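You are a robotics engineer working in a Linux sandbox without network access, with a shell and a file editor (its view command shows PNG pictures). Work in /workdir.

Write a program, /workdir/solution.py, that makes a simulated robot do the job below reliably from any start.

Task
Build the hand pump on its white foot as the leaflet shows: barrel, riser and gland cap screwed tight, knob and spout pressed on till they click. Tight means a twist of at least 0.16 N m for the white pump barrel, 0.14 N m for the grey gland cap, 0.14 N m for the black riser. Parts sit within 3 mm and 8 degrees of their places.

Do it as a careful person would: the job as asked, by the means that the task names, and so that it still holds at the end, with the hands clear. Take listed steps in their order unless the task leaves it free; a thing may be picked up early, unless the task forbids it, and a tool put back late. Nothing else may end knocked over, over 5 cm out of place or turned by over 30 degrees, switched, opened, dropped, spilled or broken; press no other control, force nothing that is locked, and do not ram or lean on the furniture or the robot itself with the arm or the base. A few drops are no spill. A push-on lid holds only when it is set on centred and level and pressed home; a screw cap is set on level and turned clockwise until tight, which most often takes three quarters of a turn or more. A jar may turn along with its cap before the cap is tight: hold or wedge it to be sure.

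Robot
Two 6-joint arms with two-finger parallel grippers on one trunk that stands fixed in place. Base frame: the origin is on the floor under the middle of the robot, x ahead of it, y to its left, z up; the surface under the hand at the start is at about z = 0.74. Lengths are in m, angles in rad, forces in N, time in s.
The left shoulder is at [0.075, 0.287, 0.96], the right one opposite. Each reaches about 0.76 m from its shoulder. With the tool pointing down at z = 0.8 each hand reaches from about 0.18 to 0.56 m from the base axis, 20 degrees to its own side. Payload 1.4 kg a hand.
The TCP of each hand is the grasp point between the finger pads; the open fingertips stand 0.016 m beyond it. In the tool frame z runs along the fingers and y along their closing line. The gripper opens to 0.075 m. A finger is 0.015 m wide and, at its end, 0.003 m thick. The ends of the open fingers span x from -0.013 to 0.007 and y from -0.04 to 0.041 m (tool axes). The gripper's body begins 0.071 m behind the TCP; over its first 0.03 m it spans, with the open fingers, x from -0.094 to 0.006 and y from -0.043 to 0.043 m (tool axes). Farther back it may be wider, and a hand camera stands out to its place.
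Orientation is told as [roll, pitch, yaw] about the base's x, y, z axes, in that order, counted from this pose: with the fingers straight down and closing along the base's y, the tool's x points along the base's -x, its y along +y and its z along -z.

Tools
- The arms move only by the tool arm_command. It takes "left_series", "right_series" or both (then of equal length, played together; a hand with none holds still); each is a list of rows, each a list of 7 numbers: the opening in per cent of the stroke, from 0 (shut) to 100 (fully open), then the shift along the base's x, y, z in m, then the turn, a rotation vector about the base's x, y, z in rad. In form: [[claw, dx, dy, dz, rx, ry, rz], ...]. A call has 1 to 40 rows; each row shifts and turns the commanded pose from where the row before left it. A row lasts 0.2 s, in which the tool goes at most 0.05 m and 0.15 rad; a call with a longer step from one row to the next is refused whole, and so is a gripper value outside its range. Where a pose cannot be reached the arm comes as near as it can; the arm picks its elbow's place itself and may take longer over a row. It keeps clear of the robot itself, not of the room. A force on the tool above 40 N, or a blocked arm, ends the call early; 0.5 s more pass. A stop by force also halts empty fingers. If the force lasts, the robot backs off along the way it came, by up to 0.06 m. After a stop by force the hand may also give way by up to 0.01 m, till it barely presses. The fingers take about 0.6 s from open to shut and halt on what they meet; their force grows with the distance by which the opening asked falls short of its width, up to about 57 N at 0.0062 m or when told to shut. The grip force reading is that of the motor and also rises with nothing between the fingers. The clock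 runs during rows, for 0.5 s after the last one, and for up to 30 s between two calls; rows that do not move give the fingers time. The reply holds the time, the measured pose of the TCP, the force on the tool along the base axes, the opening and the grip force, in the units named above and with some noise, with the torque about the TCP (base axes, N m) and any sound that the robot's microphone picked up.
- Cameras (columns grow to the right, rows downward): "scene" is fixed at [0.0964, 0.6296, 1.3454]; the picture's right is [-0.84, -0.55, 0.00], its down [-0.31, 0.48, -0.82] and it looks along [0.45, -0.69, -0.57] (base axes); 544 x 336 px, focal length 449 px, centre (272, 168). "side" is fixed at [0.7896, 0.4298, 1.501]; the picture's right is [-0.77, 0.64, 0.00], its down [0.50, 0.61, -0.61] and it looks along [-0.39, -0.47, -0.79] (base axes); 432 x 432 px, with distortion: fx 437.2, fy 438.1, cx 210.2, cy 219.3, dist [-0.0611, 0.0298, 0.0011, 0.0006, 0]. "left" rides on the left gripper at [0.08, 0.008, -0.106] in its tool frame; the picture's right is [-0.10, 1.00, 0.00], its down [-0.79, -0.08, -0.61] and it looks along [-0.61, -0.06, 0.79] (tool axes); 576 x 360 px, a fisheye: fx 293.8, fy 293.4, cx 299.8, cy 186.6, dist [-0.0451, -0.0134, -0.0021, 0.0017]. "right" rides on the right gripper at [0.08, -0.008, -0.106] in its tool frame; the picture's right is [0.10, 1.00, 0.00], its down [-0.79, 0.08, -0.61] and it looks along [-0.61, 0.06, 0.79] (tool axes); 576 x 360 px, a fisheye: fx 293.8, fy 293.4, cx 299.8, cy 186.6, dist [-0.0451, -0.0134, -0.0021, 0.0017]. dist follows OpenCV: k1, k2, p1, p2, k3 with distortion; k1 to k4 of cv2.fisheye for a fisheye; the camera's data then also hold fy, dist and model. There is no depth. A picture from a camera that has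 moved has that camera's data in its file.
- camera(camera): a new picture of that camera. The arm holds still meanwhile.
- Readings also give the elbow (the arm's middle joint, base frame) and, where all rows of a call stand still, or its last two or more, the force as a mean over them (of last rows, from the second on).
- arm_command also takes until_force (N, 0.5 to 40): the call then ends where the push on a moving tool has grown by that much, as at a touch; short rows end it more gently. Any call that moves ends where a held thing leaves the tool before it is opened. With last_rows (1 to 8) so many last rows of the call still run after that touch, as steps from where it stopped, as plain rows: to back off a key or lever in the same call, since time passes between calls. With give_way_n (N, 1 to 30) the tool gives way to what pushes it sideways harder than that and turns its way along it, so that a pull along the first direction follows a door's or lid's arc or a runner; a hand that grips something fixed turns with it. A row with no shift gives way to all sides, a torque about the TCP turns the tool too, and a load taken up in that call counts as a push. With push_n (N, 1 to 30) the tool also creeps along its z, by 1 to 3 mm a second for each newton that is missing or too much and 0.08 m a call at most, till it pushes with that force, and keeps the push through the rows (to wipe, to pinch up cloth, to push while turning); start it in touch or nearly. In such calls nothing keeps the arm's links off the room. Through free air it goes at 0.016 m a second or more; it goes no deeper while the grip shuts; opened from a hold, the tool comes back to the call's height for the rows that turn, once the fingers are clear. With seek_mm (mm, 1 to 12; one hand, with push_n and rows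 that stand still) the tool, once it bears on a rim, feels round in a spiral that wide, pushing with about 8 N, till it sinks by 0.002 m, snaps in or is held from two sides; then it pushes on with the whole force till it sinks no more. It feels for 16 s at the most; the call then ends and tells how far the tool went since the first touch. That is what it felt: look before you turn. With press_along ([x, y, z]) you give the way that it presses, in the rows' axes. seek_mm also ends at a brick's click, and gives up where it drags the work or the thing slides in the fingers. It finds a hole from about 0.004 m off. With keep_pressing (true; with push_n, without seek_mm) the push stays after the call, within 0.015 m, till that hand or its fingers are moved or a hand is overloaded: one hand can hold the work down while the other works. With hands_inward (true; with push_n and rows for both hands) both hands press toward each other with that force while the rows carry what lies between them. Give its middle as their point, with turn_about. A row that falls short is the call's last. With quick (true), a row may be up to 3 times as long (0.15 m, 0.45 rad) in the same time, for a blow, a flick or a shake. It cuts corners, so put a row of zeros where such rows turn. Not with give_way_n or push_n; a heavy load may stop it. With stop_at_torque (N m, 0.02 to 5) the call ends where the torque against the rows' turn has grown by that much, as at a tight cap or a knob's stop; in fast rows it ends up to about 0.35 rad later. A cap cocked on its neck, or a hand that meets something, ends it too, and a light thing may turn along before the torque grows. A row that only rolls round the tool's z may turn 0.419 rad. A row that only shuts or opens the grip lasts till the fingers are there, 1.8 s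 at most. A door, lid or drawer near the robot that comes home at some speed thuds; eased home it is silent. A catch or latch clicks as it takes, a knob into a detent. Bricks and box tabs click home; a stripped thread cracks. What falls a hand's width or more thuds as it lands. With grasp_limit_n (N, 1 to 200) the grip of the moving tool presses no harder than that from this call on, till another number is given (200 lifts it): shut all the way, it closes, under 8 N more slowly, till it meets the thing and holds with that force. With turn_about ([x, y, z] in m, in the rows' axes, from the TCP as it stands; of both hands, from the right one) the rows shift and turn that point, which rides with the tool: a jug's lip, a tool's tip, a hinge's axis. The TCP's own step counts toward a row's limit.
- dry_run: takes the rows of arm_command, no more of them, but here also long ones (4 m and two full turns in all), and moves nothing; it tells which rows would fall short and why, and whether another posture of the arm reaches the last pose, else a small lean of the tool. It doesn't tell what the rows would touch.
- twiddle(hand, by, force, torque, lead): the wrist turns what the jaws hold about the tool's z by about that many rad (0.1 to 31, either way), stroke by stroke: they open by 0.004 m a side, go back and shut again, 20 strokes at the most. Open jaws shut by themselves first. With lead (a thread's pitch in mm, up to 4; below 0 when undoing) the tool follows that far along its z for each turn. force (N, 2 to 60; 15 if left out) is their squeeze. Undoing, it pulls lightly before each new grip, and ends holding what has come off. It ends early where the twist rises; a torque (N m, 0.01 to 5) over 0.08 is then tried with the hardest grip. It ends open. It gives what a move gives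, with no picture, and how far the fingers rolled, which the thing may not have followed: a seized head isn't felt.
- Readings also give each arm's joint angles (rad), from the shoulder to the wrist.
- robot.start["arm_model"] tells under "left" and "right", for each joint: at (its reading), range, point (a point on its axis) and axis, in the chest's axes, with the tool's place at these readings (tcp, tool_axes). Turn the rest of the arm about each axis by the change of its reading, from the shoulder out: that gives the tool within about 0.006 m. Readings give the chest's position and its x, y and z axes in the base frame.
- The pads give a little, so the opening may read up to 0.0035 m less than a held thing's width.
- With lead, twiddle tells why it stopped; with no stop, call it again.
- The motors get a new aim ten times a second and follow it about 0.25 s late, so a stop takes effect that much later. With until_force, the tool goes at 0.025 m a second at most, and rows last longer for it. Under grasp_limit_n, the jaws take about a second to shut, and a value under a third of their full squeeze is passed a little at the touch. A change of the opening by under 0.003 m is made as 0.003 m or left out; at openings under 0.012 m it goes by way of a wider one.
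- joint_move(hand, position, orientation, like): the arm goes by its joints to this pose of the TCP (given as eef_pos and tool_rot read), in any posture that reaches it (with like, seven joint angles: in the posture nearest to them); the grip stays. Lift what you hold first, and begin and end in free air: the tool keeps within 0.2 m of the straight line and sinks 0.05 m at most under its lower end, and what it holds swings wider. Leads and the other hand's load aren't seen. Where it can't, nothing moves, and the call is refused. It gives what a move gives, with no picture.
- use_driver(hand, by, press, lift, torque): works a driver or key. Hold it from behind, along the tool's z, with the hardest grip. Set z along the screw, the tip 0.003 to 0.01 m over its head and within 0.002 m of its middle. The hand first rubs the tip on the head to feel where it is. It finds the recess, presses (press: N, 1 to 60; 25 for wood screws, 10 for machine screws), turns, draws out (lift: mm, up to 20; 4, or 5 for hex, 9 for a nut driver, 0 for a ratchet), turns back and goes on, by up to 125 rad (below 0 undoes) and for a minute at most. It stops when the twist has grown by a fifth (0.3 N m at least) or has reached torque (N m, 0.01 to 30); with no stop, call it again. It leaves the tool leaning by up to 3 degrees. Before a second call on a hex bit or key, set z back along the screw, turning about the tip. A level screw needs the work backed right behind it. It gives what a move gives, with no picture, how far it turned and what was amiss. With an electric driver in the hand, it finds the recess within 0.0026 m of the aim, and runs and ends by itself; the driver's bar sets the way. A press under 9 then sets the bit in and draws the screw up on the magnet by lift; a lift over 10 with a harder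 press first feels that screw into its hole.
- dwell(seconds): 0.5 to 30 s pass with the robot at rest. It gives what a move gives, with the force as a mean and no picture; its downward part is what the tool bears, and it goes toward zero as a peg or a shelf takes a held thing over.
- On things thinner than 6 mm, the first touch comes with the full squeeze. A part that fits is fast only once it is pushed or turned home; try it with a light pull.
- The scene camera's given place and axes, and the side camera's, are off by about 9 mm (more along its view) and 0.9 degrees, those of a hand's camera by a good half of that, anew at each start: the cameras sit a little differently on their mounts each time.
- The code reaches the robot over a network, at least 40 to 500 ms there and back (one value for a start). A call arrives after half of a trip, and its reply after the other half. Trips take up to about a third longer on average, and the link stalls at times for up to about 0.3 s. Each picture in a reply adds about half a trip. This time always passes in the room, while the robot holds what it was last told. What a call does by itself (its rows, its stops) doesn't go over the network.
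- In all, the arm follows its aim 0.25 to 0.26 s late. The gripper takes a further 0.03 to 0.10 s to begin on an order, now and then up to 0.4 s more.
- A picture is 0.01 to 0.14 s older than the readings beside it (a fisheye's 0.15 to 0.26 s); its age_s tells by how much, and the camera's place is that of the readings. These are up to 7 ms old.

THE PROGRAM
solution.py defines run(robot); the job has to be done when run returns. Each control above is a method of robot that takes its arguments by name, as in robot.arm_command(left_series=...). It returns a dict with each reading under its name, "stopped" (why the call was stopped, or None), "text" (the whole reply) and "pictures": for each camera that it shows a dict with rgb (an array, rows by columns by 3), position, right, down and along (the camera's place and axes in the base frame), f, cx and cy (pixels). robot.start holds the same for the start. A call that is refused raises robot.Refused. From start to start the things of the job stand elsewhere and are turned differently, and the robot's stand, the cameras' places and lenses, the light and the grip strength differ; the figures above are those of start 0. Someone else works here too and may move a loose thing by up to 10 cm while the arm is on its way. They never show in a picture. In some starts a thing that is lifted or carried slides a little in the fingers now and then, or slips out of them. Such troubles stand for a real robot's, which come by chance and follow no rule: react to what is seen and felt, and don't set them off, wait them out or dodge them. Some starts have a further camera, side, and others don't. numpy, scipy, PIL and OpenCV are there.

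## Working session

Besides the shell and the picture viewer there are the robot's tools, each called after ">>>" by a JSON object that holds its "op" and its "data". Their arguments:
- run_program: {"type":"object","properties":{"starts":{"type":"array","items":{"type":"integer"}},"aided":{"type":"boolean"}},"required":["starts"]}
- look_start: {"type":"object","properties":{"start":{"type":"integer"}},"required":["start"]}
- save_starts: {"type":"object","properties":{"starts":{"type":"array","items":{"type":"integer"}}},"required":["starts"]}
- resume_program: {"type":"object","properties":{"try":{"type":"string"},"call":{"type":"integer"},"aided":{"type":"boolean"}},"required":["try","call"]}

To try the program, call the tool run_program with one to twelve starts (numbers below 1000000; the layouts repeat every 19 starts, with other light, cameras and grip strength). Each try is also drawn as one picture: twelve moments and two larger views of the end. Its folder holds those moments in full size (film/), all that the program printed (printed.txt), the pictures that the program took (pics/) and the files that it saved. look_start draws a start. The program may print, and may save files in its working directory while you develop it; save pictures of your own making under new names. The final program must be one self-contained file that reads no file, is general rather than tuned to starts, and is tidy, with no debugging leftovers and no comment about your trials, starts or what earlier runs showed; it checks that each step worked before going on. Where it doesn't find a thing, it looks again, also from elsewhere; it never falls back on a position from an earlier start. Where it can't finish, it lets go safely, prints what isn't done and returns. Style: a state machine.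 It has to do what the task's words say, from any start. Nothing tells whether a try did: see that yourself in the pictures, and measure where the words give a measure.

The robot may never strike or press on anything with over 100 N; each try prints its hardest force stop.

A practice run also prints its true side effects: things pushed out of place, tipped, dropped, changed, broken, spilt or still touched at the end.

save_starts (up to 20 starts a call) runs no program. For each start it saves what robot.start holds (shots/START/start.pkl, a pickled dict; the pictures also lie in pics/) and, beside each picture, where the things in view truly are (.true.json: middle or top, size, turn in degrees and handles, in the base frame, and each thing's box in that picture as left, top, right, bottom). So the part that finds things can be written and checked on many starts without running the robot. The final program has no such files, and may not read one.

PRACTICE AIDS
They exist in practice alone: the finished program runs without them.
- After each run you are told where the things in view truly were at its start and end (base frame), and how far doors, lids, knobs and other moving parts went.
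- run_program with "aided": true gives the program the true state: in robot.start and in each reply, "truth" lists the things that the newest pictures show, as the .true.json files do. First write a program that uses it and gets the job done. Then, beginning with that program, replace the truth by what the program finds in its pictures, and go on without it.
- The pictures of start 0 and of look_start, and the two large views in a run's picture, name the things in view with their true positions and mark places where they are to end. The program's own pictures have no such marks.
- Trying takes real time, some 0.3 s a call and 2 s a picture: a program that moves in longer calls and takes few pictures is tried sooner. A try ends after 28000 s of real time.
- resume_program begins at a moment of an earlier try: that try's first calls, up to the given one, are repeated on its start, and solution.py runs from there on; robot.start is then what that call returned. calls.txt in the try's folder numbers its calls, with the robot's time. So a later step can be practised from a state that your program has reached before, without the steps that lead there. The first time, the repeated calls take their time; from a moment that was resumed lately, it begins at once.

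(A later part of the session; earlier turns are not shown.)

```bash
cd /workdir && python dev/sm.py 050 | cut -c1-900; cat runs/050_*/printed.txt | head
```

```text
050_start190 .75 .82 .73 .83 .81 .70 .69 .57 #0 p1 #1 p1 #2 p1 #3a hunt:spout 0.55 #3b #3c #3d #3e dn #3f p1 s12 #4 p1 s12 #5 p1 #6 p2 s12 #7 p1 *snap #8 p1 *snap END todo 0
050_start191 .78 .71 .76 .80 .75 .67 .71 .63 .52 #0 p1 #1 dn p1 #2 [134 it is no longer there ] hunt:valve 0.73 dn <170 the held thing left t> [171 the arm was stopped on its w] hunt:valve 0.72 p1 #3a #3b #3c #3d #3e #3f dn [232 the fingers didn't get round] dn [262 the fingers didn't get round] [275 the fingers didn't get round] dn [306 the fingers didn't get round] p1 s12 #4 p1 s19 #5 p1 #6 p2 s12 #7 p1 *snap #8 dn p1 swivel s1 [933 it isn't home] *snap END todo 0
050_start192 .77 .80 .77 .82 .77 .65 .64 .67 .54 #0 p1 #1 p1 #2 p1 #3a #3b #3c #3d #3e #3f p1 s12 #4 p1 s12 #5 p1 #6 p2 s12 #7 p1 b b b *snap #8 hunt:spout 0.52 p1 *snap END todo 0
050_start193 .75 .83 .73 .71 .80 .76 .71 .61 .54 #0 p1 #1 p1 #2 p1 #3a #3b #3c #3d #3e #3f [138 the fingers met something ] [143 it is no longer there ] hunt:barrel 0.79 p1 s12 #4 dn p1 s12 #5 p1 #6 p4 s12 #7 p1 *snap #8 p1 swivel s1 [755 it isn't home] *snap END todo 0
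050_start194 .69 .85 .76 .84 .83 .71 .70 .62 #0 p1 #1 p1 #2 p1 #3a hunt:spout 0.57 #3b #3c #3d #3e #3f dn p1 s13 #4 dn <355 the held thing left t> [356 it slipped out ] hunt:riser 0.62 p1 s14 #5 p1 #6 p2 s14 #7 p1 b b b b *snap #8 p1 swivel s1 [817 it isn't home] swivel s1 [829 it isn't home] *snap END todo 0
050_start195 .77 .83 .76 .79 .77 .61 .67 .58 .53 #0 p1 #1 p1 #2 p1 #3a #3b #3c #3d #3e #3f p1 s12 #4 dn p1 s12 #5 p1 #6 p2 s12 #7 p1 b b *snap #8 dn p9 swivel s1 [806 it isn't home] swivel s1 [818 it isn't home] *snap END todo 0
```

```bash
cd /workdir && cat src/10_geometry.py src/27_parts.py src/40_arm.py src/50_foot.py
```

```text
"""Builds the hand pump on its foot.

The hand cameras measure everything by fitting the outlines of known shapes. The fixed foot
serves as the reference against which both arms are calibrated while they work. A state machine
takes each part through: find, plan, pick, (lay down and take anew), set in, fasten, check.
Units are m, rad, N and s. Poses are 4 x 4 matrices, often whole stacks of them.
"""
from contextlib import suppress
from copy import copy
from dataclasses import dataclass, field, replace
from itertools import product

import cv2
import numpy as np
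from scipy import ndimage
from scipy.spatial import ConvexHull
from scipy.spatial.transform import Rotation

MM = 0.001
DEG = np.pi / 180
UP = np.array([0.0, 0.0, 1.0])
TABLE_Z = 0.74
HANDS = ("left", "right")
SIDE = {"left": 1, "right": -1}
OTHER = {"left": "right", "right": "left"}
TOOL_DOWN = np.diag([-1.0, 1.0, -1.0])


class Trouble(Exception):
    """A step didn't work out."""


# ---------------------------------------------------------------------------- geometry

def norm(v):
    return np.sqrt(np.sum(np.square(v), axis=-1))


def unit(v):
    return v / (norm(v)[..., None] + 1e-12)


def rot(vector):
    vector = np.array(vector, float)
    return Rotation.from_rotvec(vector.reshape(-1, 3)).as_matrix().reshape(vector.shape + (3,))


def rotvec(matrix):
    return Rotation.from_matrix(np.array(matrix).reshape(-1, 3, 3)).as_rotvec().reshape(matrix.shape[:-1])


def rot_about(axis, angle):
    i, j = (axis + 1) % 3, (axis + 2) % 3
    matrix = np.zeros(np.shape(angle) + (3, 3))
    matrix[..., axis, axis] = 1
    matrix[..., i, i] = matrix[..., j, j] = np.cos(angle)
    matrix[..., j, i] = np.sin(angle)
    matrix[..., i, j] = -matrix[..., j, i]
    return matrix


def rot_x(angle):
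    return rot_about(0, angle)


def rot_y(angle):
    return rot_about(1, angle)


def rot_z(angle):
    return rot_about(2, angle)


def rot_between(a, b):
    """The shortest turn that takes direction a to direction b."""
    return rot(unit(np.cross(a, b)) * angle_between(a, b))


def angle_between(a, b):
    return np.arctan2(norm(np.cross(a, b)), np.sum(a * b, axis=-1))


def wrap(angle):
    return (angle + np.pi) % (2 * np.pi) - np.pi


def frame(turn=np.eye(3), place=(0, 0, 0)):
    pose = np.zeros(np.broadcast_shapes(np.shape(turn)[:-2], np.shape(place)[:-1]) + (4, 4))
    pose[..., :3, :3], pose[..., :3, 3], pose[..., 3, 3] = turn, place, 1
    return pose


def inverse(pose):
    back = np.swapaxes(pose[..., :3, :3], -1, -2)
    return frame(back, -(back @ pose[..., :3, 3:])[..., 0])


def apply(pose, points):
    """Points moved by a pose; a stack of poses gives a stack of point sets."""
    if pose.ndim == 2:
        return points @ pose[:3, :3].T + pose[:3, 3]
    return points @ np.swapaxes(pose[..., :3, :3], -1, -2) + pose[..., None, :3, 3]


def shifted(pose, offset):
    return frame(pose[..., :3, :3], pose[..., :3, 3] + offset)


def twist(step):
    return frame(rot(step[..., 3:]), step[..., :3])


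def nudged(pose, step):
    """The pose shifted by step[:3] and turned about its own origin by step[3:]."""
    return frame(rot(step[..., 3:]) @ pose[..., :3, :3], pose[..., :3, 3] + step[..., :3])


def difference(a, b):
    """The step that nudges pose b to pose a."""
    turn = rotvec(a[..., :3, :3] @ np.swapaxes(b[..., :3, :3], -1, -2))
    return np.concatenate([a[..., :3, 3] - b[..., :3, 3], turn], axis=-1)


def turned_about(pose, centre, turn):
    return frame(turn, centre - turn @ centre) @ pose


def tilted_tool(place, heading, tilt):
    """A tool pose whose fingers lean from straight down toward the heading."""
    return frame(rot_z(heading) @ rot_y(-np.asarray(tilt)) @ TOOL_DOWN, place)


def circle(count, start=0.0, end=2 * np.pi):
    angles = start + (end - start) * (np.arange(count) + 0.5) / count
    return np.stack([np.cos(angles), np.sin(angles), 0 * angles], axis=1)


def subdivided(corners, step):
    """The points after the first on a path through the corners, at most a step apart in any coordinate."""
    return [point for a, b in zip(corners, corners[1:])
            for point in np.linspace(a, b, int(np.ceil((abs(b - a) / step).max())) + 1)[1:]]


def line(a, b, count):
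    share = (np.arange(count)[:, None] + 0.5) / count
    return np.asarray(a, float) * (1 - share) + np.asarray(b, float) * share
# ---------------------------------------------------------------------------- the parts

@dataclass(eq=False)
class Part:
    """A part of the pump. Its frame has the origin under its middle and z up, as it is built in.

    colours  the colour classes that it shows
    bands    where the fingers may take it: (lowest, highest, radius) in mm
    seat     where its origin ends, in mm in the foot's frame
    entry    how far above the seat it is clear of what it goes on or in, in mm
    rims     the heights above the seat at which it may catch on the way down, in mm
    perch    how far above the seat it comes to rest before it is fastened, in mm
    joint    "loose", "screw" or "click"
    """
    name: str
    shape: object
    colours: tuple
    bands: tuple
    seat: tuple
    entry: float
    rims: tuple
    perch: float = 0.0
    joint: str = "loose"
    rests: list = field(init=False)

    def __post_init__(self):
        self.bands, self.seat, self.entry, self.rims, self.perch = (
            np.array(x) * MM for x in (self.bands, self.seat, self.entry, self.rims, self.perch))
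        self.skin, self.skin_normals = self.shape.skin(2.5 * MM)
        self.round = isinstance(self.shape, Lathe)
        self.rests = []
        for turn in self.shape.resting_turns():
            middle, lowest = turn @ self.shape.middle, (self.shape.skin(MM)[0] @ turn[2]).min()
            self.rests.append(frame(turn, (-middle[0], -middle[1], TABLE_Z - lowest)))


def valve(radius, bevel):
    return Lathe([(0, 0), (1.8, 0), (3.15, 1.35), (3.15, 13), (radius, 13), (radius, 22.9 - bevel),
                  (radius - bevel, 22.9), (0, 22.9)], (4,))


BIG_BOSS, SMALL_BOSS = 39.9, -45.2
STRAINER = Part("green strainer",
                Lathe([(3.85, 0), (11.4, 0), (12.7, 1.3), (12.7, 14), (14.9, 14), (14.9, 21.8),
                       (3.85, 21.8)], (4, 5, 6)),
                ("green",), [(14, 22, 15)], (0, BIG_BOSS, 30), 14, [13.4])
INLET_VALVE = Part("red inlet valve", valve(12.4, 1.75), ("red",), [(13, 21.5, 12.5)], (0, BIG_BOSS, 38.5), 13, [13.3])
OUTLET_VALVE = Part("yellow outlet valve", valve(8, 2.2), ("yellow",), [(13, 21, 8)], (0, SMALL_BOSS, 30.6), 13, [13])
BARREL = Part("white barrel",
              Lathe([(19.3, 0), (24.4, 0), (25.1, 0.7), (25.1, 15.2), (22, 18.9), (22, 72), (21.4, 73), (21.4, 84),
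                     (20.8, 84.7), (17.7, 84.7), (17.7, 1.6)], (0, 9, 10)),
              ("white",), [(22, 72, 22)], (0, BIG_BOSS, 30.5), 31, [12.9], 7.6, "screw")
RISER = Part("black riser",
             Lathe([(13, 0), (15.9, 0), (16.9, 1), (16.9, 27.2), (13, 34.5), (13, 51.3), (12.2, 52.1), (7, 52.1),
                    (7, 30), (13, 26)], (7,)),
             ("black",), [(2, 27, 17), (39, 51, 13)], (0, SMALL_BOSS, 30.2), 24, [13.3], 7.5, "screw")
PLUNGER = Part("plunger",
               Lathe([(0, 0), (16.3, 0), (17, 0.7), (17, 13.2), (16.3, 13.9), (4.85, 13.9), (4.85, 83.7), (4.3, 84.2),
                      (0, 84.2)], (5,)),
               ("black", "metal"), [(18, 83, 5)], (0, BIG_BOSS, 70.8), 45, [44.4])
CAP = Part("grey gland cap",
           Lathe([(22, 0), (27, 0), (27, 16.1), (25, 18.1), (5.8, 18.1), (5.8, 13), (22, 13)], (0, 4)),
           ("grey",), [(1, 16, 27)], (0, BIG_BOSS, 103.3), 50, [39, 12], 7.5, "screw")
KNOB = Part("blue knob",
            Lathe([(5, 0), (9.7, 0), (9.7, 9), (17.3, 11.8), (17.85, 12.7), (17.85, 21), (14.6, 25.6), (0, 25.6),
                   (0, 14), (5, 14)], (0,)),
            ("blue",), [(12.5, 21, 18)], (0, BIG_BOSS, 142.3), 13, [12.7], 1.5, "click")
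SPOUT = Part("spout",
             Spout(Lathe([(0, 0), (5, 0), (5.7, 0.7), (5.7, 16), (9.4, 16), (9.4, 27.6), (5.7, 27.6), (5.7, 65),
                          (0, 65)], (4, 5)), 5.7, 22.3, 175, 4.3),
             ("metal",), [(37, 65, 6)], (0, SMALL_BOSS, 66.3), 16, [16], 1.5, "click")
PARTS = (STRAINER, INLET_VALVE, OUTLET_VALVE, BARREL, RISER, PLUNGER, CAP, KNOB, SPOUT)
# Whose top makes each of a part's rims; None stands for the foot.
HOSTS = {**{part: [None] for part in PARTS}, PLUNGER: [BARREL], CAP: [PLUNGER, BARREL], KNOB: [PLUNGER], SPOUT: [RISER]}
# ---------------------------------------------------------------------------- the arms' build

JOINT_LOW = np.array([-2.583, -1.536, 0.035, -1.536, 0.035, -2.059])
JOINT_HIGH = np.array([3.019, 2.059, 3.054, 1.536, 3.107, 2.059])
UPPER_ARM, FOREARM, WRIST_LINK = 0.264, np.hypot(0.245, 0.06), 0.074
FOREARM_CRANK = np.arctan2(0.06, 0.245)
WRIST_TO_TCP = np.array([0.044, 0.0, 0.1663])
WRIST_TO_TOOL = rot_y(np.pi / 2)
STIFFNESS = np.array([80, 80, 80, 10, 10, 10])


def arm_base(hand):
    return np.array([0.06, 0.3 * SIDE[hand], 0.96])


def arm_chain(hand, q):
    """For joint angles q: the tool's pose, and a point and the axis of each joint."""
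    side = SIDE[hand]
    swing = rot_z(-side * q[..., 0])
    out, across = swing[..., 0], swing[..., 1]
    pitches = q[..., 1], q[..., 1] + q[..., 2] - FOREARM_CRANK, q[..., 1] + q[..., 2] + q[..., 3]
    points = [arm_base(hand) + 0 * out, arm_base(hand) + 0.02 * out]
    for length, pitch in zip((UPPER_ARM, FOREARM, WRIST_LINK), pitches):
        points.append(points[-1] + length * (np.sin(pitch)[..., None] * out + np.cos(pitch)[..., None] * UP))
    wrist = swing @ rot_y(pitches[2] - np.pi / 2) @ rot_z(side * (q[..., 4] - np.pi / 2))
    turn = wrist @ rot_x(-side * q[..., 5]) @ WRIST_TO_TOOL
    axes = [0 * out - side * UP, across, across, across, side * wrist[..., 2], -side * wrist[..., 0]]
    return (frame(turn, points[-1] + turn @ WRIST_TO_TCP),
            np.stack(points + points[-1:], axis=-2), np.stack(axes, axis=-2))


def solve_joints(hand, tool):
    """The joint angles for tool poses, and how far they stay from the joints' limits and from a
    stretched elbow; that margin is below zero where a pose is out of reach."""
    side = SIDE[hand]
    wrist = tool[..., :3, 3] - tool[..., :3, :3] @ WRIST_TO_TCP - arm_base(hand)
    swing = np.arctan2(wrist[..., 1], wrist[..., 0])
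    turn = rot_z(-swing) @ tool[..., :3, :3] @ WRIST_TO_TOOL.T
    yaw = np.arcsin(np.clip(turn[..., 1, 0], -1, 1))
    pitch = np.pi + wrap(np.arctan2(-turn[..., 2, 0], turn[..., 0, 0]) - np.pi / 2)
    roll = np.arctan2(-turn[..., 1, 2], turn[..., 1, 1])
    out = np.hypot(wrist[..., 0], wrist[..., 1]) - 0.02 - WRIST_LINK * np.sin(pitch)
    high = wrist[..., 2] - WRIST_LINK * np.cos(pitch)
    cosine = (out ** 2 + high ** 2 - UPPER_ARM ** 2 - FOREARM ** 2) / (2 * UPPER_ARM * FOREARM)
    bend = np.arccos(np.clip(cosine, -1, 1))
    lean = np.arctan2(out, high) - np.arctan2(FOREARM * np.sin(bend), UPPER_ARM + FOREARM * np.cos(bend))
    q = np.stack([-side * swing, lean, bend + FOREARM_CRANK, pitch - lean - bend - FOREARM_CRANK,
                  np.pi / 2 + side * yaw, -side * roll], axis=-1)
    margin = np.minimum(q - JOINT_LOW, JOINT_HIGH - q).min(axis=-1)
    return q, np.minimum(margin, 1.5 * (0.985 - cosine))


def jacobian(hand, q):
    tool, points, axes = arm_chain(hand, q)
    return np.hstack([np.cross(axes, tool[:3, 3] - points), axes]).T


def gravity_torques(hand, q):
    tool, points, axes = arm_chain(hand, q)
    masses = ((1.5, (points[..., 1, :] + points[..., 2, :]) / 2, 2),
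              (1.0, (points[..., 2, :] + points[..., 3, :]) / 2, 3),
              (0.45, points[..., 3, :], 3), (0.4, points[..., 4, :], 4),
              (0.7, tool[..., :3, :] @ [-0.044, 0, -0.1, 1], 6))
    torques = np.zeros(np.shape(q))
    for mass, centre, bearers in masses:
        moments = np.cross(centre[..., None, :] - points, -9.81 * mass * UP)
        torques[..., :bearers] += np.sum(moments * axes, axis=-1)[..., :bearers]
    return torques


def trunk_room(hand, q):
    """How far the gripper stays from the robot's own stand and from the post of its arm."""
    x, y, z = np.moveaxis(gripper_points(arm_chain(hand, q)[0], 0.075)[..., ::3, :], -1, 0)
    stand = np.maximum(x - 0.176, z - 0.864)
    post = np.maximum(np.hypot(x - 0.05, abs(y) - 0.3) - 0.072, z - 1.0)
    return np.minimum(stand, post).min(axis=-1)
# ---------------------------------------------------------------------------- finding the foot

def ramp(value, low, high):
    return np.clip((value - low) / (high - low), 0, 1)


def log_colours(view):
    return np.log(cv2.GaussianBlur(view.rgb.astype(np.float32), (0, 0), 0.7) + 4)


def guess_foot(view):
    """Rough poses of the foot: where the picture, laid out flat, has a white oval on a wooden board."""
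    cell = 4 * MM
    x, y = np.meshgrid(np.arange(0.1, 0.95, cell), np.arange(-0.6, 0.6, cell), indexing="ij")
    pixels = view.project(np.stack([x, y, 0 * x + TABLE_Z + 22 * MM], axis=-1))
    seen = (view.usable[view.index(pixels)] & (norm(np.stack([x, y], -1) - view.eye[:2]) < 0.5)).astype(np.float32)
    red, green, blue = np.moveaxis(log_colours(view)[view.index(pixels)], -1, 0)
    light = green - np.percentile(green[seen > 0], 30)
    wood = ramp(red - blue, 0.2, 0.38) * ramp(light, -0.3, 0)
    white = ramp(light, 0.15, 0.4) * (1 - wood)
    u, v = np.mgrid[-34:35, -34:35] * cell
    found = []
    for yaw in np.arange(-90, 90, 10) * DEG:
        across, along = u * np.cos(yaw) + v * np.sin(yaw), v * np.cos(yaw) - u * np.sin(yaw)
        oval = np.hypot(across, along - np.clip(along, -48 * MM, 48 * MM))
        rim = np.maximum(abs(across) - 55 * MM, abs(along) - 100 * MM)
        score = np.ones_like(seen)
        for area, feature in ((oval < 27 * MM, white), ((oval > 36 * MM) & (rim < -2 * MM), wood),
                              ((rim > 8 * MM) & (rim < 24 * MM), 1 - np.maximum(wood, white))):
            kernel = (area / area.sum()).astype(np.float32)
            score *= (cv2.filter2D((feature * seen).astype(np.float32), -1, kernel)
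                      / np.maximum(cv2.filter2D(seen, -1, kernel), 0.8))
        best = np.unravel_index(score.argmax(), score.shape)
        found.append((score[best], yaw, x[best], y[best]))
    score, yaw, x, y = max(found)
    return [frame(rot_z(yaw + flip), (x, y, TABLE_Z)) for flip in (0, np.pi)] if score > 0.25 else []


def hose_blueness(view, foot):
    pixels = view.project(apply(foot, line((34 * MM, 40 * MM, 28 * MM), (52 * MM, 40 * MM, 28 * MM), 6)))
    window = pixels[:, None] + np.mgrid[-3:4, -3:4].reshape(2, -1).T
    red, _, blue = np.moveaxis(log_colours(view)[view.index(window)], -1, 0)
    return ramp((blue - red).max(axis=1), 0.3, 0.8).mean()


def search_foot(view):
    """The foot's pose by this picture alone, or None where it doesn't show well."""
    fits = [fit_pose(FOOT, [view], pose, spread(0.03, 5 * DEG), (10, 8, 6, 4, 3, 2, 2)) for pose in guess_foot(view)]
    if fits:
        merits = [fit.support + 0.1 * hose_blueness(view, fit.pose) for fit in fits]
        best = fits[int(np.argmax(merits))]
        if best.support > 0.6 and best.count > 100 and abs(merits[0] - merits[1]) > 0.03:
            return best.pose
    return None


def sight_foot(arm, view, foot, blockers):
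    """Teaches the arm's model from the foot in a picture, and places the picture by it.
    Returns whether the foot was seen well enough."""
    away = norm(foot[:3, 3] - view.eye)
    if view.shows(apply(foot, circle(12) * [0.04, 0.08, 0] + FOOT.middle)).sum() < 3 or away > 0.55:
        return False
    doubt = np.sqrt(np.trace(view.doubt_at(foot[:3, 3])[:3, :3])) / away * view.focal[0]
    start = foot
    if not arm.model.sights:
        start = search_foot(view)
        if start is None:
            return False
    elif doubt > 3:
        turns = np.arange(-1, 1.01, 1 / min(doubt, 16)) * min(2.2 * doubt, 40) / view.focal[0]
        rolls = (0, -0.025, 0.025) if doubt > 8 else (0,)
        turns = rot(np.array([(a, b, c) for a in turns for b in turns for c in rolls]) @ view.pose[:3, :3].T)
        others = frame(turns, view.eye - turns @ view.eye) @ foot
        start = others[outline_scores(FOOT, [view], foot, others, blockers).argmax()]
    reaches = (7, 5, 3, 2, 2) if doubt > 3 else (4, 3, 2, 2)
    fit = fit_pose(FOOT, [view], start, np.linalg.inv(9 * view.doubt), reaches, blockers, foot, view.eye)
    if fit.support < 0.55 or fit.count < 50:
        return False
    seen = foot @ inverse(fit.pose) @ view.pose
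    noise = 4 * np.linalg.inv(fit.information + spread(0.05, 10 * DEG))
    arm.model.learn(arm.q, arm.trailing, seen, noise)
    camera, covariance = arm.model.expect(arm.q, arm.trailing)
    gain = covariance @ np.linalg.inv(covariance + noise)
    view.pose = nudged(camera, gain @ difference(seen, camera))
    view.doubt = gain @ noise + ArmModel.SCATTER
    return True
```

```bash
cd /workdir && awk -F'[][]' '$2>=125 && $2<=335' runs/050_start191/log.txt | cut -c1-220
```

```text
[125]   in [ 1.5 -0.5 47. ] [-0.2 -0. ]
[129]   straight [-2.  -2.7  0.2]
[129] VERIFY valve 
[130]   built 0.71 24 [-0.2 -0.2 37.5] [0.6 0.1] yaw 75
[132]   built 0.79 49 [-0.2 -0.2 37.5] [0.6 0. ] yaw 75
[132] CK 2
[132] APPROACH valve  |l t40 z17 ->seat
[134] TROUBLE it is no longer there 
[134] RECOVER valve 
[140]   hunt yellow outlet valve 0.73 [462.44  57.46 751.47]
[140] APPROACH valve  |l t-140 z17 ->135(0.45,0.40) |l t-90 z16 ->90(0.45,0.03) |l t60 z17 ->seat
[144]   settle [0.5 1.3 0.1] 
[148]   grip 38 14.6 30.4
[149]   straight [-2.4 -2.1 -3.2]
[150]   hold 0.758 [-0.8 -0.  -0.1  0.2 -1.  -0.1] foot [True]
[150] SET_DOWN valve  |l t-158 z17 ->135(0.45,0.40) |l t-90 z16 ->90(0.45,0.03) |l t60 z17 ->seat
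[152]   hold 0.767 [ 0.5 -0.  -0.4 -0.   1.   0.1] foot [True]
[158] APPROACH valve  |l t-90 z16 ->90(0.45,0.03) |l t60 z17 ->seat
[162]   settle [ 0.2 -0.6  0.4] 
[166]   grip 38 14.6 34
[167]   straight [2.1 2.4 0.6]
[168]   hold 0.786 [-0.9 -0.3 -1.3 -0.  -0.4  0.5] foot [True]
[168] SET_DOWN valve  |l t-90 z15 ->90(0.45,0.03) |l t60 z17 ->seat
[170]   STOP stopped in row 24 (left hand): the held thing left the tool; the commanded pose is now the measured one
[171] TROUBLE the arm was stopped on its way 
[171] RECOVER valve 
[179]   hunt yellow outlet valve 0.72 [391.51  50.97 746.88]
[179] APPROACH valve  |l t60 z17 ->seat
[183]   straight [-0.1  3.3 -1.4]
[186]   grip 38 14.6 29.4
[187]   straight [-2.3 -1.1 -0.5]
[188]   hold 0.722 [ 0.  -0.1 -1.3  0.   0.7 -0. ] foot [False]
[188] SET_IN valve  |l t59 z15 ->seat
[193]   hold 0.68 [ 0.9  0.2 -1.5  0.6 -0.4 -0.8] foot [True, True]
[193]   lowest 5.5
[196]   settle [0.2 1.2 0.4] [ 0.2  1.4 48.6] [-0.3  0.1]
[197]   in [ 1.4  0.6 38.1] [-0.3  0.2]
[201] VERIFY valve 
[202]   built 0.78 20 [ 0.1 -0.  30.6] [-0.  0.] yaw -0
[204]   built 0.80 55 [ 0.3 -0.1 30.7] [0.1 0.2] yaw -0
[204] CK 3a
[204] CK 3b
[204] CK 3c
[204] CK 3d
[204] CK 3e
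[204] CK 3f
[204] APPROACH barrel  |l t100 z26 ->93(0.49,0.42) |l t80 z57 ->seat
[208]   straight [ 0.9  4.2 -0.3]
[211]   straight [1.7 0.1 3.7]
[212]   straight [1.2 0.2 3.5]
[213]   grip 38 42.8 34
[214]   straight [-3.5 -2.1 -6.8]
[215]   hold 0.682 [ 1.1 -0.4  4.5 -0.4 -2.1  1.4] foot [True]
[215] SET_DOWN barrel  |l t101 z26 ->93(0.49,0.42) |l t80 z57 ->seat
[218]   hold 0.732 [ 0.1  0.  -0.3  0.1  0.1  0. ] foot [False]
[219]   straight [-3.1  1.  -3.2]
[220]   straight [-3.4  0.9 -2.8]
[225] APPROACH barrel  |l t80 z57 ->seat
[229]   straight [-0.4 -1.6 -3.1]
[231]   straight [ 8.4 -2.3 13.6]
[232]   straight [ 9.  -1.6 13.4]
[232] TROUBLE the fingers didn't get round it 
[232] RECOVER barrel 
[235]   straight [-1.4  3.4 -2.2]
[235] APPROACH barrel  |l t70 z44 ->seat
[237] APPROACH barrel  |l t100 z49 ->93(0.49,0.42) |l t80 z57 ->seat
[241]   settle [-0.8 -0.4 -0.2] 
[245]   grip 38 42.8 33.1
[246]   straight [-1.2  0.3 -2.4]
[247]   hold 0.717 [ 0.3 -0.   0.7  0.1 -0.2  0. ] foot [False]
[247] SET_DOWN barrel  |l t104 z50 ->93(0.49,0.42) |l t80 z57 ->seat
[249]   hold 0.725 [-0.   0.   0.  -0.  -0.  -0.1] foot [False]
[250]   straight [-2.5 -1.1 -1.8]
[255] APPROACH barrel  |l t80 z57 ->seat
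[261]   straight [ 6.4 -2.8 13.4]
[262]   straight [ 9.3 -2.3 13.7]
[262] TROUBLE the fingers didn't get round it 
[262] RECOVER barrel 
[265]   straight [-0.6  3.2 -1.5]
[265] APPROACH barrel  |l t70 z44 ->seat
[267] APPROACH barrel  |l t90 z47 ->93(0.44,0.44) |l t70 z42 ->seat
[271]   settle [-0.7  1.3 -1. ] 
[272]   straight [-2.4  0.9 -1.1]
[274]   straight [ 1.  -1.6  3.4]
[275]   straight [ 3.5 -0.8  3.5]
[275] TROUBLE the fingers didn't get round it 
[275] RECOVER barrel 
[278]   straight [-2.3  2.8 -1.1]
[278] APPROACH barrel  |l t100 z37 ->93(0.49,0.42) |l t70 z44 ->seat
[282]   settle [0.9 0.4 1.8] 
[286]   grip 38 42.8 33.2
[288]   hold 0.729 [-0.2  0.   0.4  0.6 -0.1  0.1] foot [False]
[288] SET_DOWN barrel  |l t104 z38 ->93(0.49,0.42) |l t70 z44 ->seat
[290]   hold 0.74 [-0.   0.   0.   0.4  0.  -0.1] foot [False]
[296] APPROACH barrel  |l t70 z44 ->seat
[302]   settle [-1.8  0.4 -0.1] 
[305]   straight [ 0.8  8.1 -0.1]
[306]   straight [-1.6  4.9 -1.2]
[306] TROUBLE the fingers didn't get round it 
[306] RECOVER barrel 
[309]   straight [-1.7 -1.9 -0.4]
[309] APPROACH barrel  |l t80 z57 ->seat
[311] APPROACH barrel  |l t70 z22 ->seat
[318]   grip 38 43.1 33.9
[319]   straight [-2.1  3.7 -3.6]
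[320]   hold 0.735 [ 3.2 -0.3  0.1 -4.8 -0.4 -0.1] foot [False]
[320] SET_IN barrel  |l t64 z24 ->seat
[326]   hold 0.634 [-0.4  0.2  3.2 -4.2 -0.4 -2.5] foot [True, True]
[326] SET_IN barrel  |l t65 z25 ->seat
[331]   hold 0.564 [ 0.8  0.5 -0.2  3.3 -0.3  2.1] foot [True, True]
[331]   lowest 15.1
[333]   settle [ 0.3 -0.4  0.3] [ 0.7 -0.2 49.3] [ 0.  -0.4]
[335]   push 4 [-1.1  0.9 40.3] [ 0.2 -0.3] [ 4.4  0.3 -0.4]
[335]   in [-1.1  0.9 40.3] [ 0.2 -0.3]
```

```bash
cd /workdir && cat dev/show.py | head -40; sed -n 226,234p runs/050_start191/calls.txt; python dev/show.py 050_start191 227,230,260,273,304,316
```

```text
# show.py run call[,call..] [R] [scale]: pictures with the model's outlines
from util import *
foot,REC,built=pickle.load(open(glob.glob('/workdir/runs/%s_*/log.pkl'%sys.argv[1] if '_' not in sys.argv[1] else '/workdir/runs/%s/log.pkl'%sys.argv[1])[0],'rb'))
by={p.name:p for p in PARTS};ims=[];s=float(sys.argv[4]) if len(sys.argv)>4 else 1.3
for n in map(int,sys.argv[2].split(',')):
    d=min(REC,key=lambda d:abs(d['n']-n));v=unpack(d);B=[Body(FOOT,foot)]+[Body(by[k].shape,x) for k,x in d.get('things',built).items() if not d['hold'] or k!=d['hold'][0]]
    at=None
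    if d['hold']:
        p=by[d['hold'][0]];B.insert(0,Body(p.shape,v.pose@inverse(d['mount'])@d['hold'][1]));at=apply(B[0].pose,p.shape.middle*.5)
    print(d['n'],d['hand'],d['q'].round(2),d['ok'])
    R=int(sys.argv[3]) if len(sys.argv)>3 else 0
    L=[apply(b.pose,v.outline(b,[c for c in B if c is not b])[0]) for b in B]
    ims.append(draw(v,[],s,at if R else None,R,pts=L))
sheet(ims,2 if len(ims)>1 else 1)
226 655.7 s arm_command
227 655.8 s camera
228 658.4 s arm_command
229 660.6 s arm_command
230 660.6 s camera
231 663.2 s arm_command
232 665.2 s arm_command
233 666.4 s arm_command
234 667.4 s arm_command
227 left [ 0.05  0.99  1.06  1.01  1.9  -1.  ] False
230 left [ 0.05  1.05  1.09  0.93  1.9  -1.  ] False
260 left [ 0.05  1.04  1.09  0.93  1.9  -1.01] False
273 left [-0.03  0.93  1.27  0.79  1.77 -0.99] False
304 left [ 0.08  1.18  0.88  1.13  2.04 -0.91] False
316 left [ 0.02  1.14  0.94  1.12  2.05 -0.9 ] False
```

View /workdir/v/a.png

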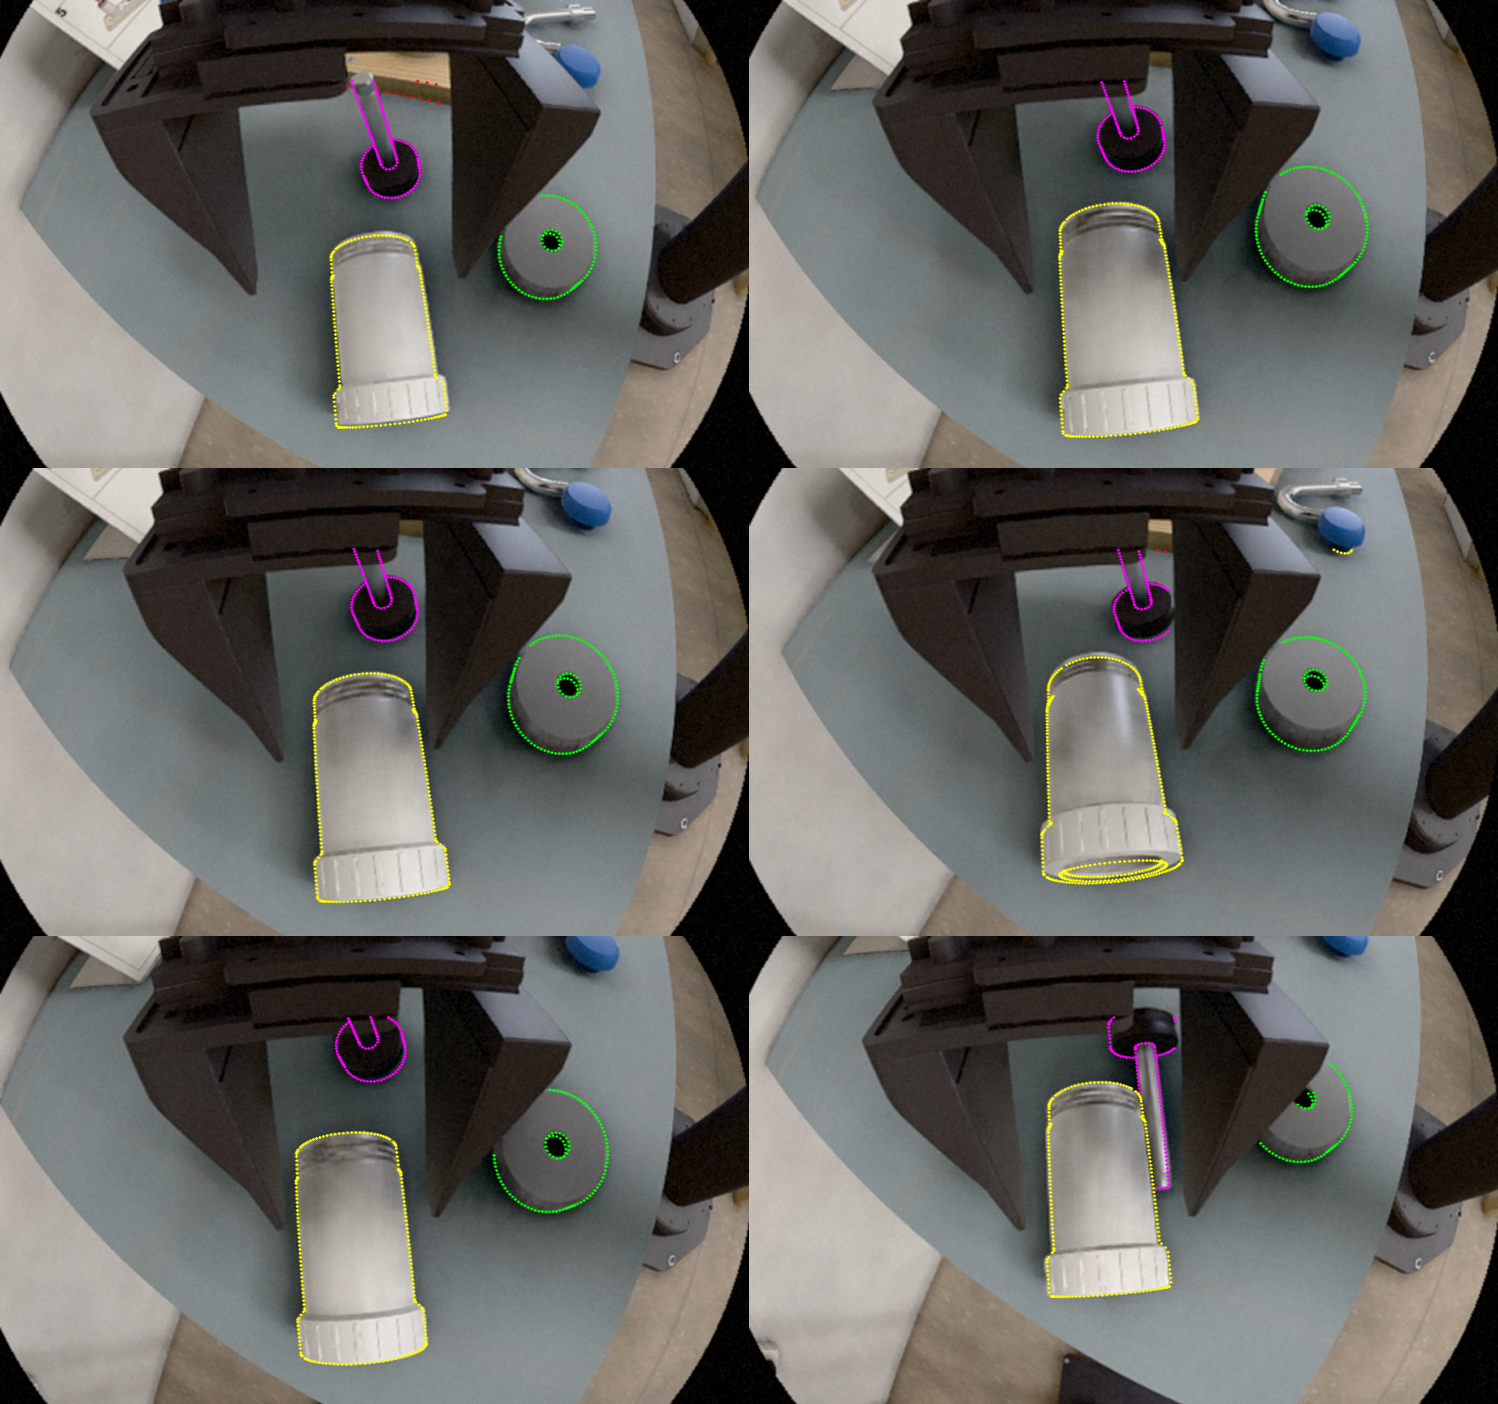

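```bash
cd /workdir && cat src/25_models.py; cat dev/util.py | head -60
```

```text
# ---------------------------------------------------------------------------- the foot and the grippers

class Foot:
    """The foot on its board. The origin is under the board's middle, x runs toward the hose and
    y toward the big boss."""
    middle, bound = np.array([0, 0, 20 * MM]), 118 * MM

    def __init__(self, board=(54.9, 100, 18, 6), plate=(30.7, 48, -48, 29.1), screws=(42.9, 88.1, 20, -8.1, 3.6),
                 big=(39.9, 13, 17, 43.4), small=(-45.2, 3.9, 10.7, 43.6)):
        self.board, self.plate, self.screws = (np.array(x) * MM for x in (board, plate, screws))
        self.levels = self.board[2], self.plate[3]
        self.bosses = [Body(Lathe([(bore, plate[3]), (outer, plate[3]), (outer, top), (bore, top)], (2, 3)),
                            frame(place=(0, y * MM, 0))) for y, bore, outer, top in (big, small)]
        slab = box((-board[0], board[0]), (-board[1], board[1]), (0, board[2]))
        oval = np.vstack([circle(16) * plate[0] + [0, y, z] for y in plate[1:3] for z in (board[2], plate[3])])
        self.lumps = [*slab.lumps, oval * MM] + [apply(boss.pose, boss.shape.lumps[0]) for boss in self.bosses]

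    def distance(self, points):
        x, y, z = np.moveaxis(points, -1, 0)
        half_x, half_y, board_top, _ = self.board
        radius, front, back, plate_top = self.plate
        board = np.maximum(np.maximum(abs(x) - half_x, abs(y) - half_y), z - board_top)
        plate = np.maximum(np.hypot(x, y - np.clip(y, back, front)) - radius, z - plate_top)
        return np.min([board, plate] + [boss.distance(points) for boss in self.bosses], axis=0)

    def edges(self, eye, spacing):
        half_x, half_y, board_top, corner = self.board
        radius, front, back, plate_top = self.plate
        wide = 1.8 * spacing
        pieces = []
        for s in (1, -1):
            for z in (0, board_top):
                pieces += [line_edge((s * half_x, corner - half_y, z), (s * half_x, half_y - corner, z), wide),
                           line_edge((corner - half_x, s * half_y, z), (half_x - corner, s * half_y, z), wide)]
            for z in (board_top, plate_top):
                pieces += [line_edge((s * radius, back, z), (s * radius, front, z), wide),
                           ring_edge((0, front if s > 0 else back, z), radius, wide,
                                     np.pi * (s < 0), np.pi * (1 + (s < 0)))]
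            x, y, plate_x, plate_y, head = self.screws
            for centre in ((s * x, y, board_top), (s * x, -y, board_top), (s * plate_x, plate_y, plate_top)):
                pieces.append(ring_edge(centre, head, spacing))
        for boss in self.bosses:
            points, tangents = boss.shape.edges(eye - boss.pose[:3, 3], spacing)
            upper = points[:, 2] > plate_top + MM
            pieces.append((apply(boss.pose, points[upper]), tangents[upper]))
        return join_edges(pieces)


# One finger in mm, in the tool's frame, with y counted from the finger's inner face.
TIP_BACK, TIP_FRONT, TIP_OUTER = (-6.6, -0.3, 16.4), (6.3, -0.2, 16.2), (7.2, 1.8, 15.5)
KNEE, HEEL, ROOT = (7.8, 6.4, -12.4), (-64.6, 2.6, -49.7), (8.1, 20.5, -47.0)
FINGER = (Convex([TIP_BACK, TIP_FRONT, TIP_OUTER, KNEE, (-6.6, 1.8, 15.5), (7.5, 0.8, -12.4),
                  (-32, 0.8, -12.4), (-32, 5, -12.4)]),
          Convex([KNEE, HEEL, ROOT, (7.5, 0.8, -12.4), (-32, 0.8, -12.4), (-32, 5, -12.4), (8, 3, -47),
                  (-64.6, 18, -49.7)]),
          Convex([(x, y, z) for x, z in ((-58, -40), (-96, -51), (-96, -66), (8, -66), (8, -47)) for y in (3, 23)]))
PALM = box((-96, 8), (-44, 44), (-90, -62))
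MOTOR = box((-78, -10), (-34, 34), (-200, -90))
CAMERA_CASE = Convex([(x, y, z) for x, z in ((91, -97), (69, -114), (107, -119), (86, -135)) for y in (-22, 22)])
CAMERA_BAR = box((-10, 75), (-16, 16), (-128, -116))
GRIPPER_BODY = (PALM, MOTOR, CAMERA_CASE, CAMERA_BAR)


def finger_poses(width):
    return [frame(np.diag([1, s, 1]), (0, s * width / 2, 0)) for s in (1, -1)]


def gripper_skin():
    """Points on the shut gripper, the way each moves as it opens, and how much each stands for."""
    pieces = []
    for side in (1, -1):
        for piece, spacing, girth in zip(FINGER, (6.5 * MM, 17 * MM, 27 * MM), (0, 3 * MM, 6 * MM)):
            pieces += [(*point * [1, side, 1], side / 2, girth) for point in piece.surface(spacing)]
    for piece in GRIPPER_BODY:
        pieces += [(*point, 0, 8 * MM) for point in piece.surface(30 * MM)]
    pieces = np.array(pieces)
    return pieces[:, :3], pieces[:, 3:4] * [0, 1, 0], pieces[:, 4]


def gripper_points(tools, widths):
    return apply(tools, SKIN + SKIN_OPENS * np.asarray(widths)[..., None, None])


def gripper_bodies(tool, width):
    return ([Body(piece, tool @ pose) for pose in finger_poses(width) for piece in FINGER]
            + [Body(piece, tool) for piece in GRIPPER_BODY])


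class FingerOutline:
    """The edges of both open fingers that their own camera sees."""
    middle, bound = np.zeros(3), 0.0

    def __init__(self, width):
        pieces = []
        for a, b, first, last in ((TIP_BACK, HEEL, 0.04, 0.6), (TIP_OUTER, KNEE, 0.08, 0.9), (KNEE, ROOT, 0.08, 0.9),
                                  (TIP_FRONT, TIP_BACK, 0.25, 0.85), (TIP_FRONT, TIP_OUTER, 0, 1)):
            a, b = np.array(a) * MM, np.array(b) * MM
            points, tangents = line_edge(a + first * (b - a), a + last * (b - a), 2.2 * MM)
            pieces += [(apply(pose, points), tangents @ pose[:3, :3]) for pose in finger_poses(width)]
        self.points, self.tangents = join_edges(pieces)

    def distance(self, points):
        return np.ones(points.shape[:-1])

    def edges(self, eye, spacing):
        return self.points, self.tangents


FOOT = Foot()
SKIN, SKIN_OPENS, SKIN_GIRTH = gripper_skin()
LINK_GIRTH = 42 * MM
import sys;sys.path.insert(0,'/workdir')
from lib import *
import pickle,time,glob,os
np.set_printoptions(precision=4,suppress=True,linewidth=170)
def pack(v,a=None,**k):
    d=dict(rgb=v.rgb,usable=v.usable,pose=v.pose,focal=v.focal,centre=v.centre,lens=v.lens,**k)
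    if a: d.update(hand=a.hand,q=a.q,tr=a.trailing,mount=a.model.mount,width=a.width,tool=a.tool)
    return d
def unpack(d):
    v=View(dict(rgb=d['rgb'],f=d['focal'][0],fy=d['focal'][1],cx=d['centre'][0],cy=d['centre'][1],model='fisheye',dist=d['lens'],right=[1,0,0],down=[0,1,0],along=[0,0,1],position=[0,0,0]))
    v.pose=d['pose'];v.usable=d['usable'];v.d=d;return v
def draw(v,bodies,s=2,at=None,R=70,blockers=(),pts=()):
    im=cv2.resize((255*(v.rgb[...,::-1]/255.)**.75).astype(np.uint8),None,fx=s,fy=s,interpolation=cv2.INTER_CUBIC)
    L=[apply(b.pose,v.outline(b,blockers)[0]) for b in bodies]+list(pts)
    for P,c in zip(L,[(0,0,255),(0,255,255),(255,0,255),(0,255,0),(255,255,0)]*9):
        for u in (v.project(P)+.5)*s-.5: cv2.circle(im,(int(u[0]*16),int(u[1]*16)),13,c,-1,cv2.LINE_AA,4)
    if at is not None:
        u=np.rint(v.project(np.array(at))*s).astype(int);r=int(R*s);u=np.clip(u,0,[im.shape[1],im.shape[0]]);im=cv2.copyMakeBorder(im,r,r,r,r,0)[u[1]:u[1]+2*r,u[0]:u[0]+2*r]
    return im[::-1,::-1].copy()
def sheet(ims,cols,f='/workdir/v/a.png'):
    H=max(i.shape[0] for i in ims);W=max(i.shape[1] for i in ims)
    ims=[cv2.copyMakeBorder(i,0,H-i.shape[0],0,W-i.shape[1],0) for i in ims]
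    while len(ims)%cols: ims.append(ims[0]*0)
    cv2.imwrite(f,np.vstack([np.hstack(ims[i:i+cols]) for i in range(0,len(ims),cols)]))
class FakeArm:
    def __init__(s,h): s.hand=h;s.model=ArmModel(h)
    def load(s,d):
        s.q=d['q'];s.trailing=d['tr'];s.model.mount=d['mount'];v=unpack(d);v.pose=s.model.tool(s.q,s.trailing)@s.model.mount;return v
def plot(series,w=430,h=280,title=''):
    im=np.full((h,w,3),255,np.uint8);S=[np.asarray(s,float) for s in series];S=[s if s.ndim==2 else np.c_[np.arange(len(s)),s] for s in S]
    al=np.vstack(S);lo,hi=al.min(0),al.max(0)+1e-9;f=lambda p:np.rint(np.c_[35+(p[:,0]-lo[0])/(hi[0]-lo[0])*(w-40),h-15-(p[:,1]-lo[1])/(hi[1]-lo[1])*(h-25)]).astype(np.int32)
    for ax in (0,1):
        st=10**np.floor(np.log10((hi-lo)[ax]/2));st*=2 if (hi-lo)[ax]/st>10 else 1
        for t in np.arange(np.ceil(lo[ax]/st)*st,hi[ax],st):
            p=np.array([lo,hi]);p[:,ax]=t;u=f(p);cv2.line(im,tuple(u[0]),tuple(u[1]),(220,220,220));cv2.putText(im,'%g'%round(t,6),(0,u[0,1]+4) if ax else (u[0,0]-8,h-2),0,.35,(0,0,0))
    for s,c in zip(S,[(200,0,0),(0,0,220),(0,150,0),(150,0,150),(0,140,200),(0,0,0)]*3):
        u=f(s);cv2.polylines(im,[u],False,c,1,cv2.LINE_AA)
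        for p in u:cv2.circle(im,tuple(p),1,c,-1)
    cv2.putText(im,title,(40,12),0,.4,(0,0,0));return im
```

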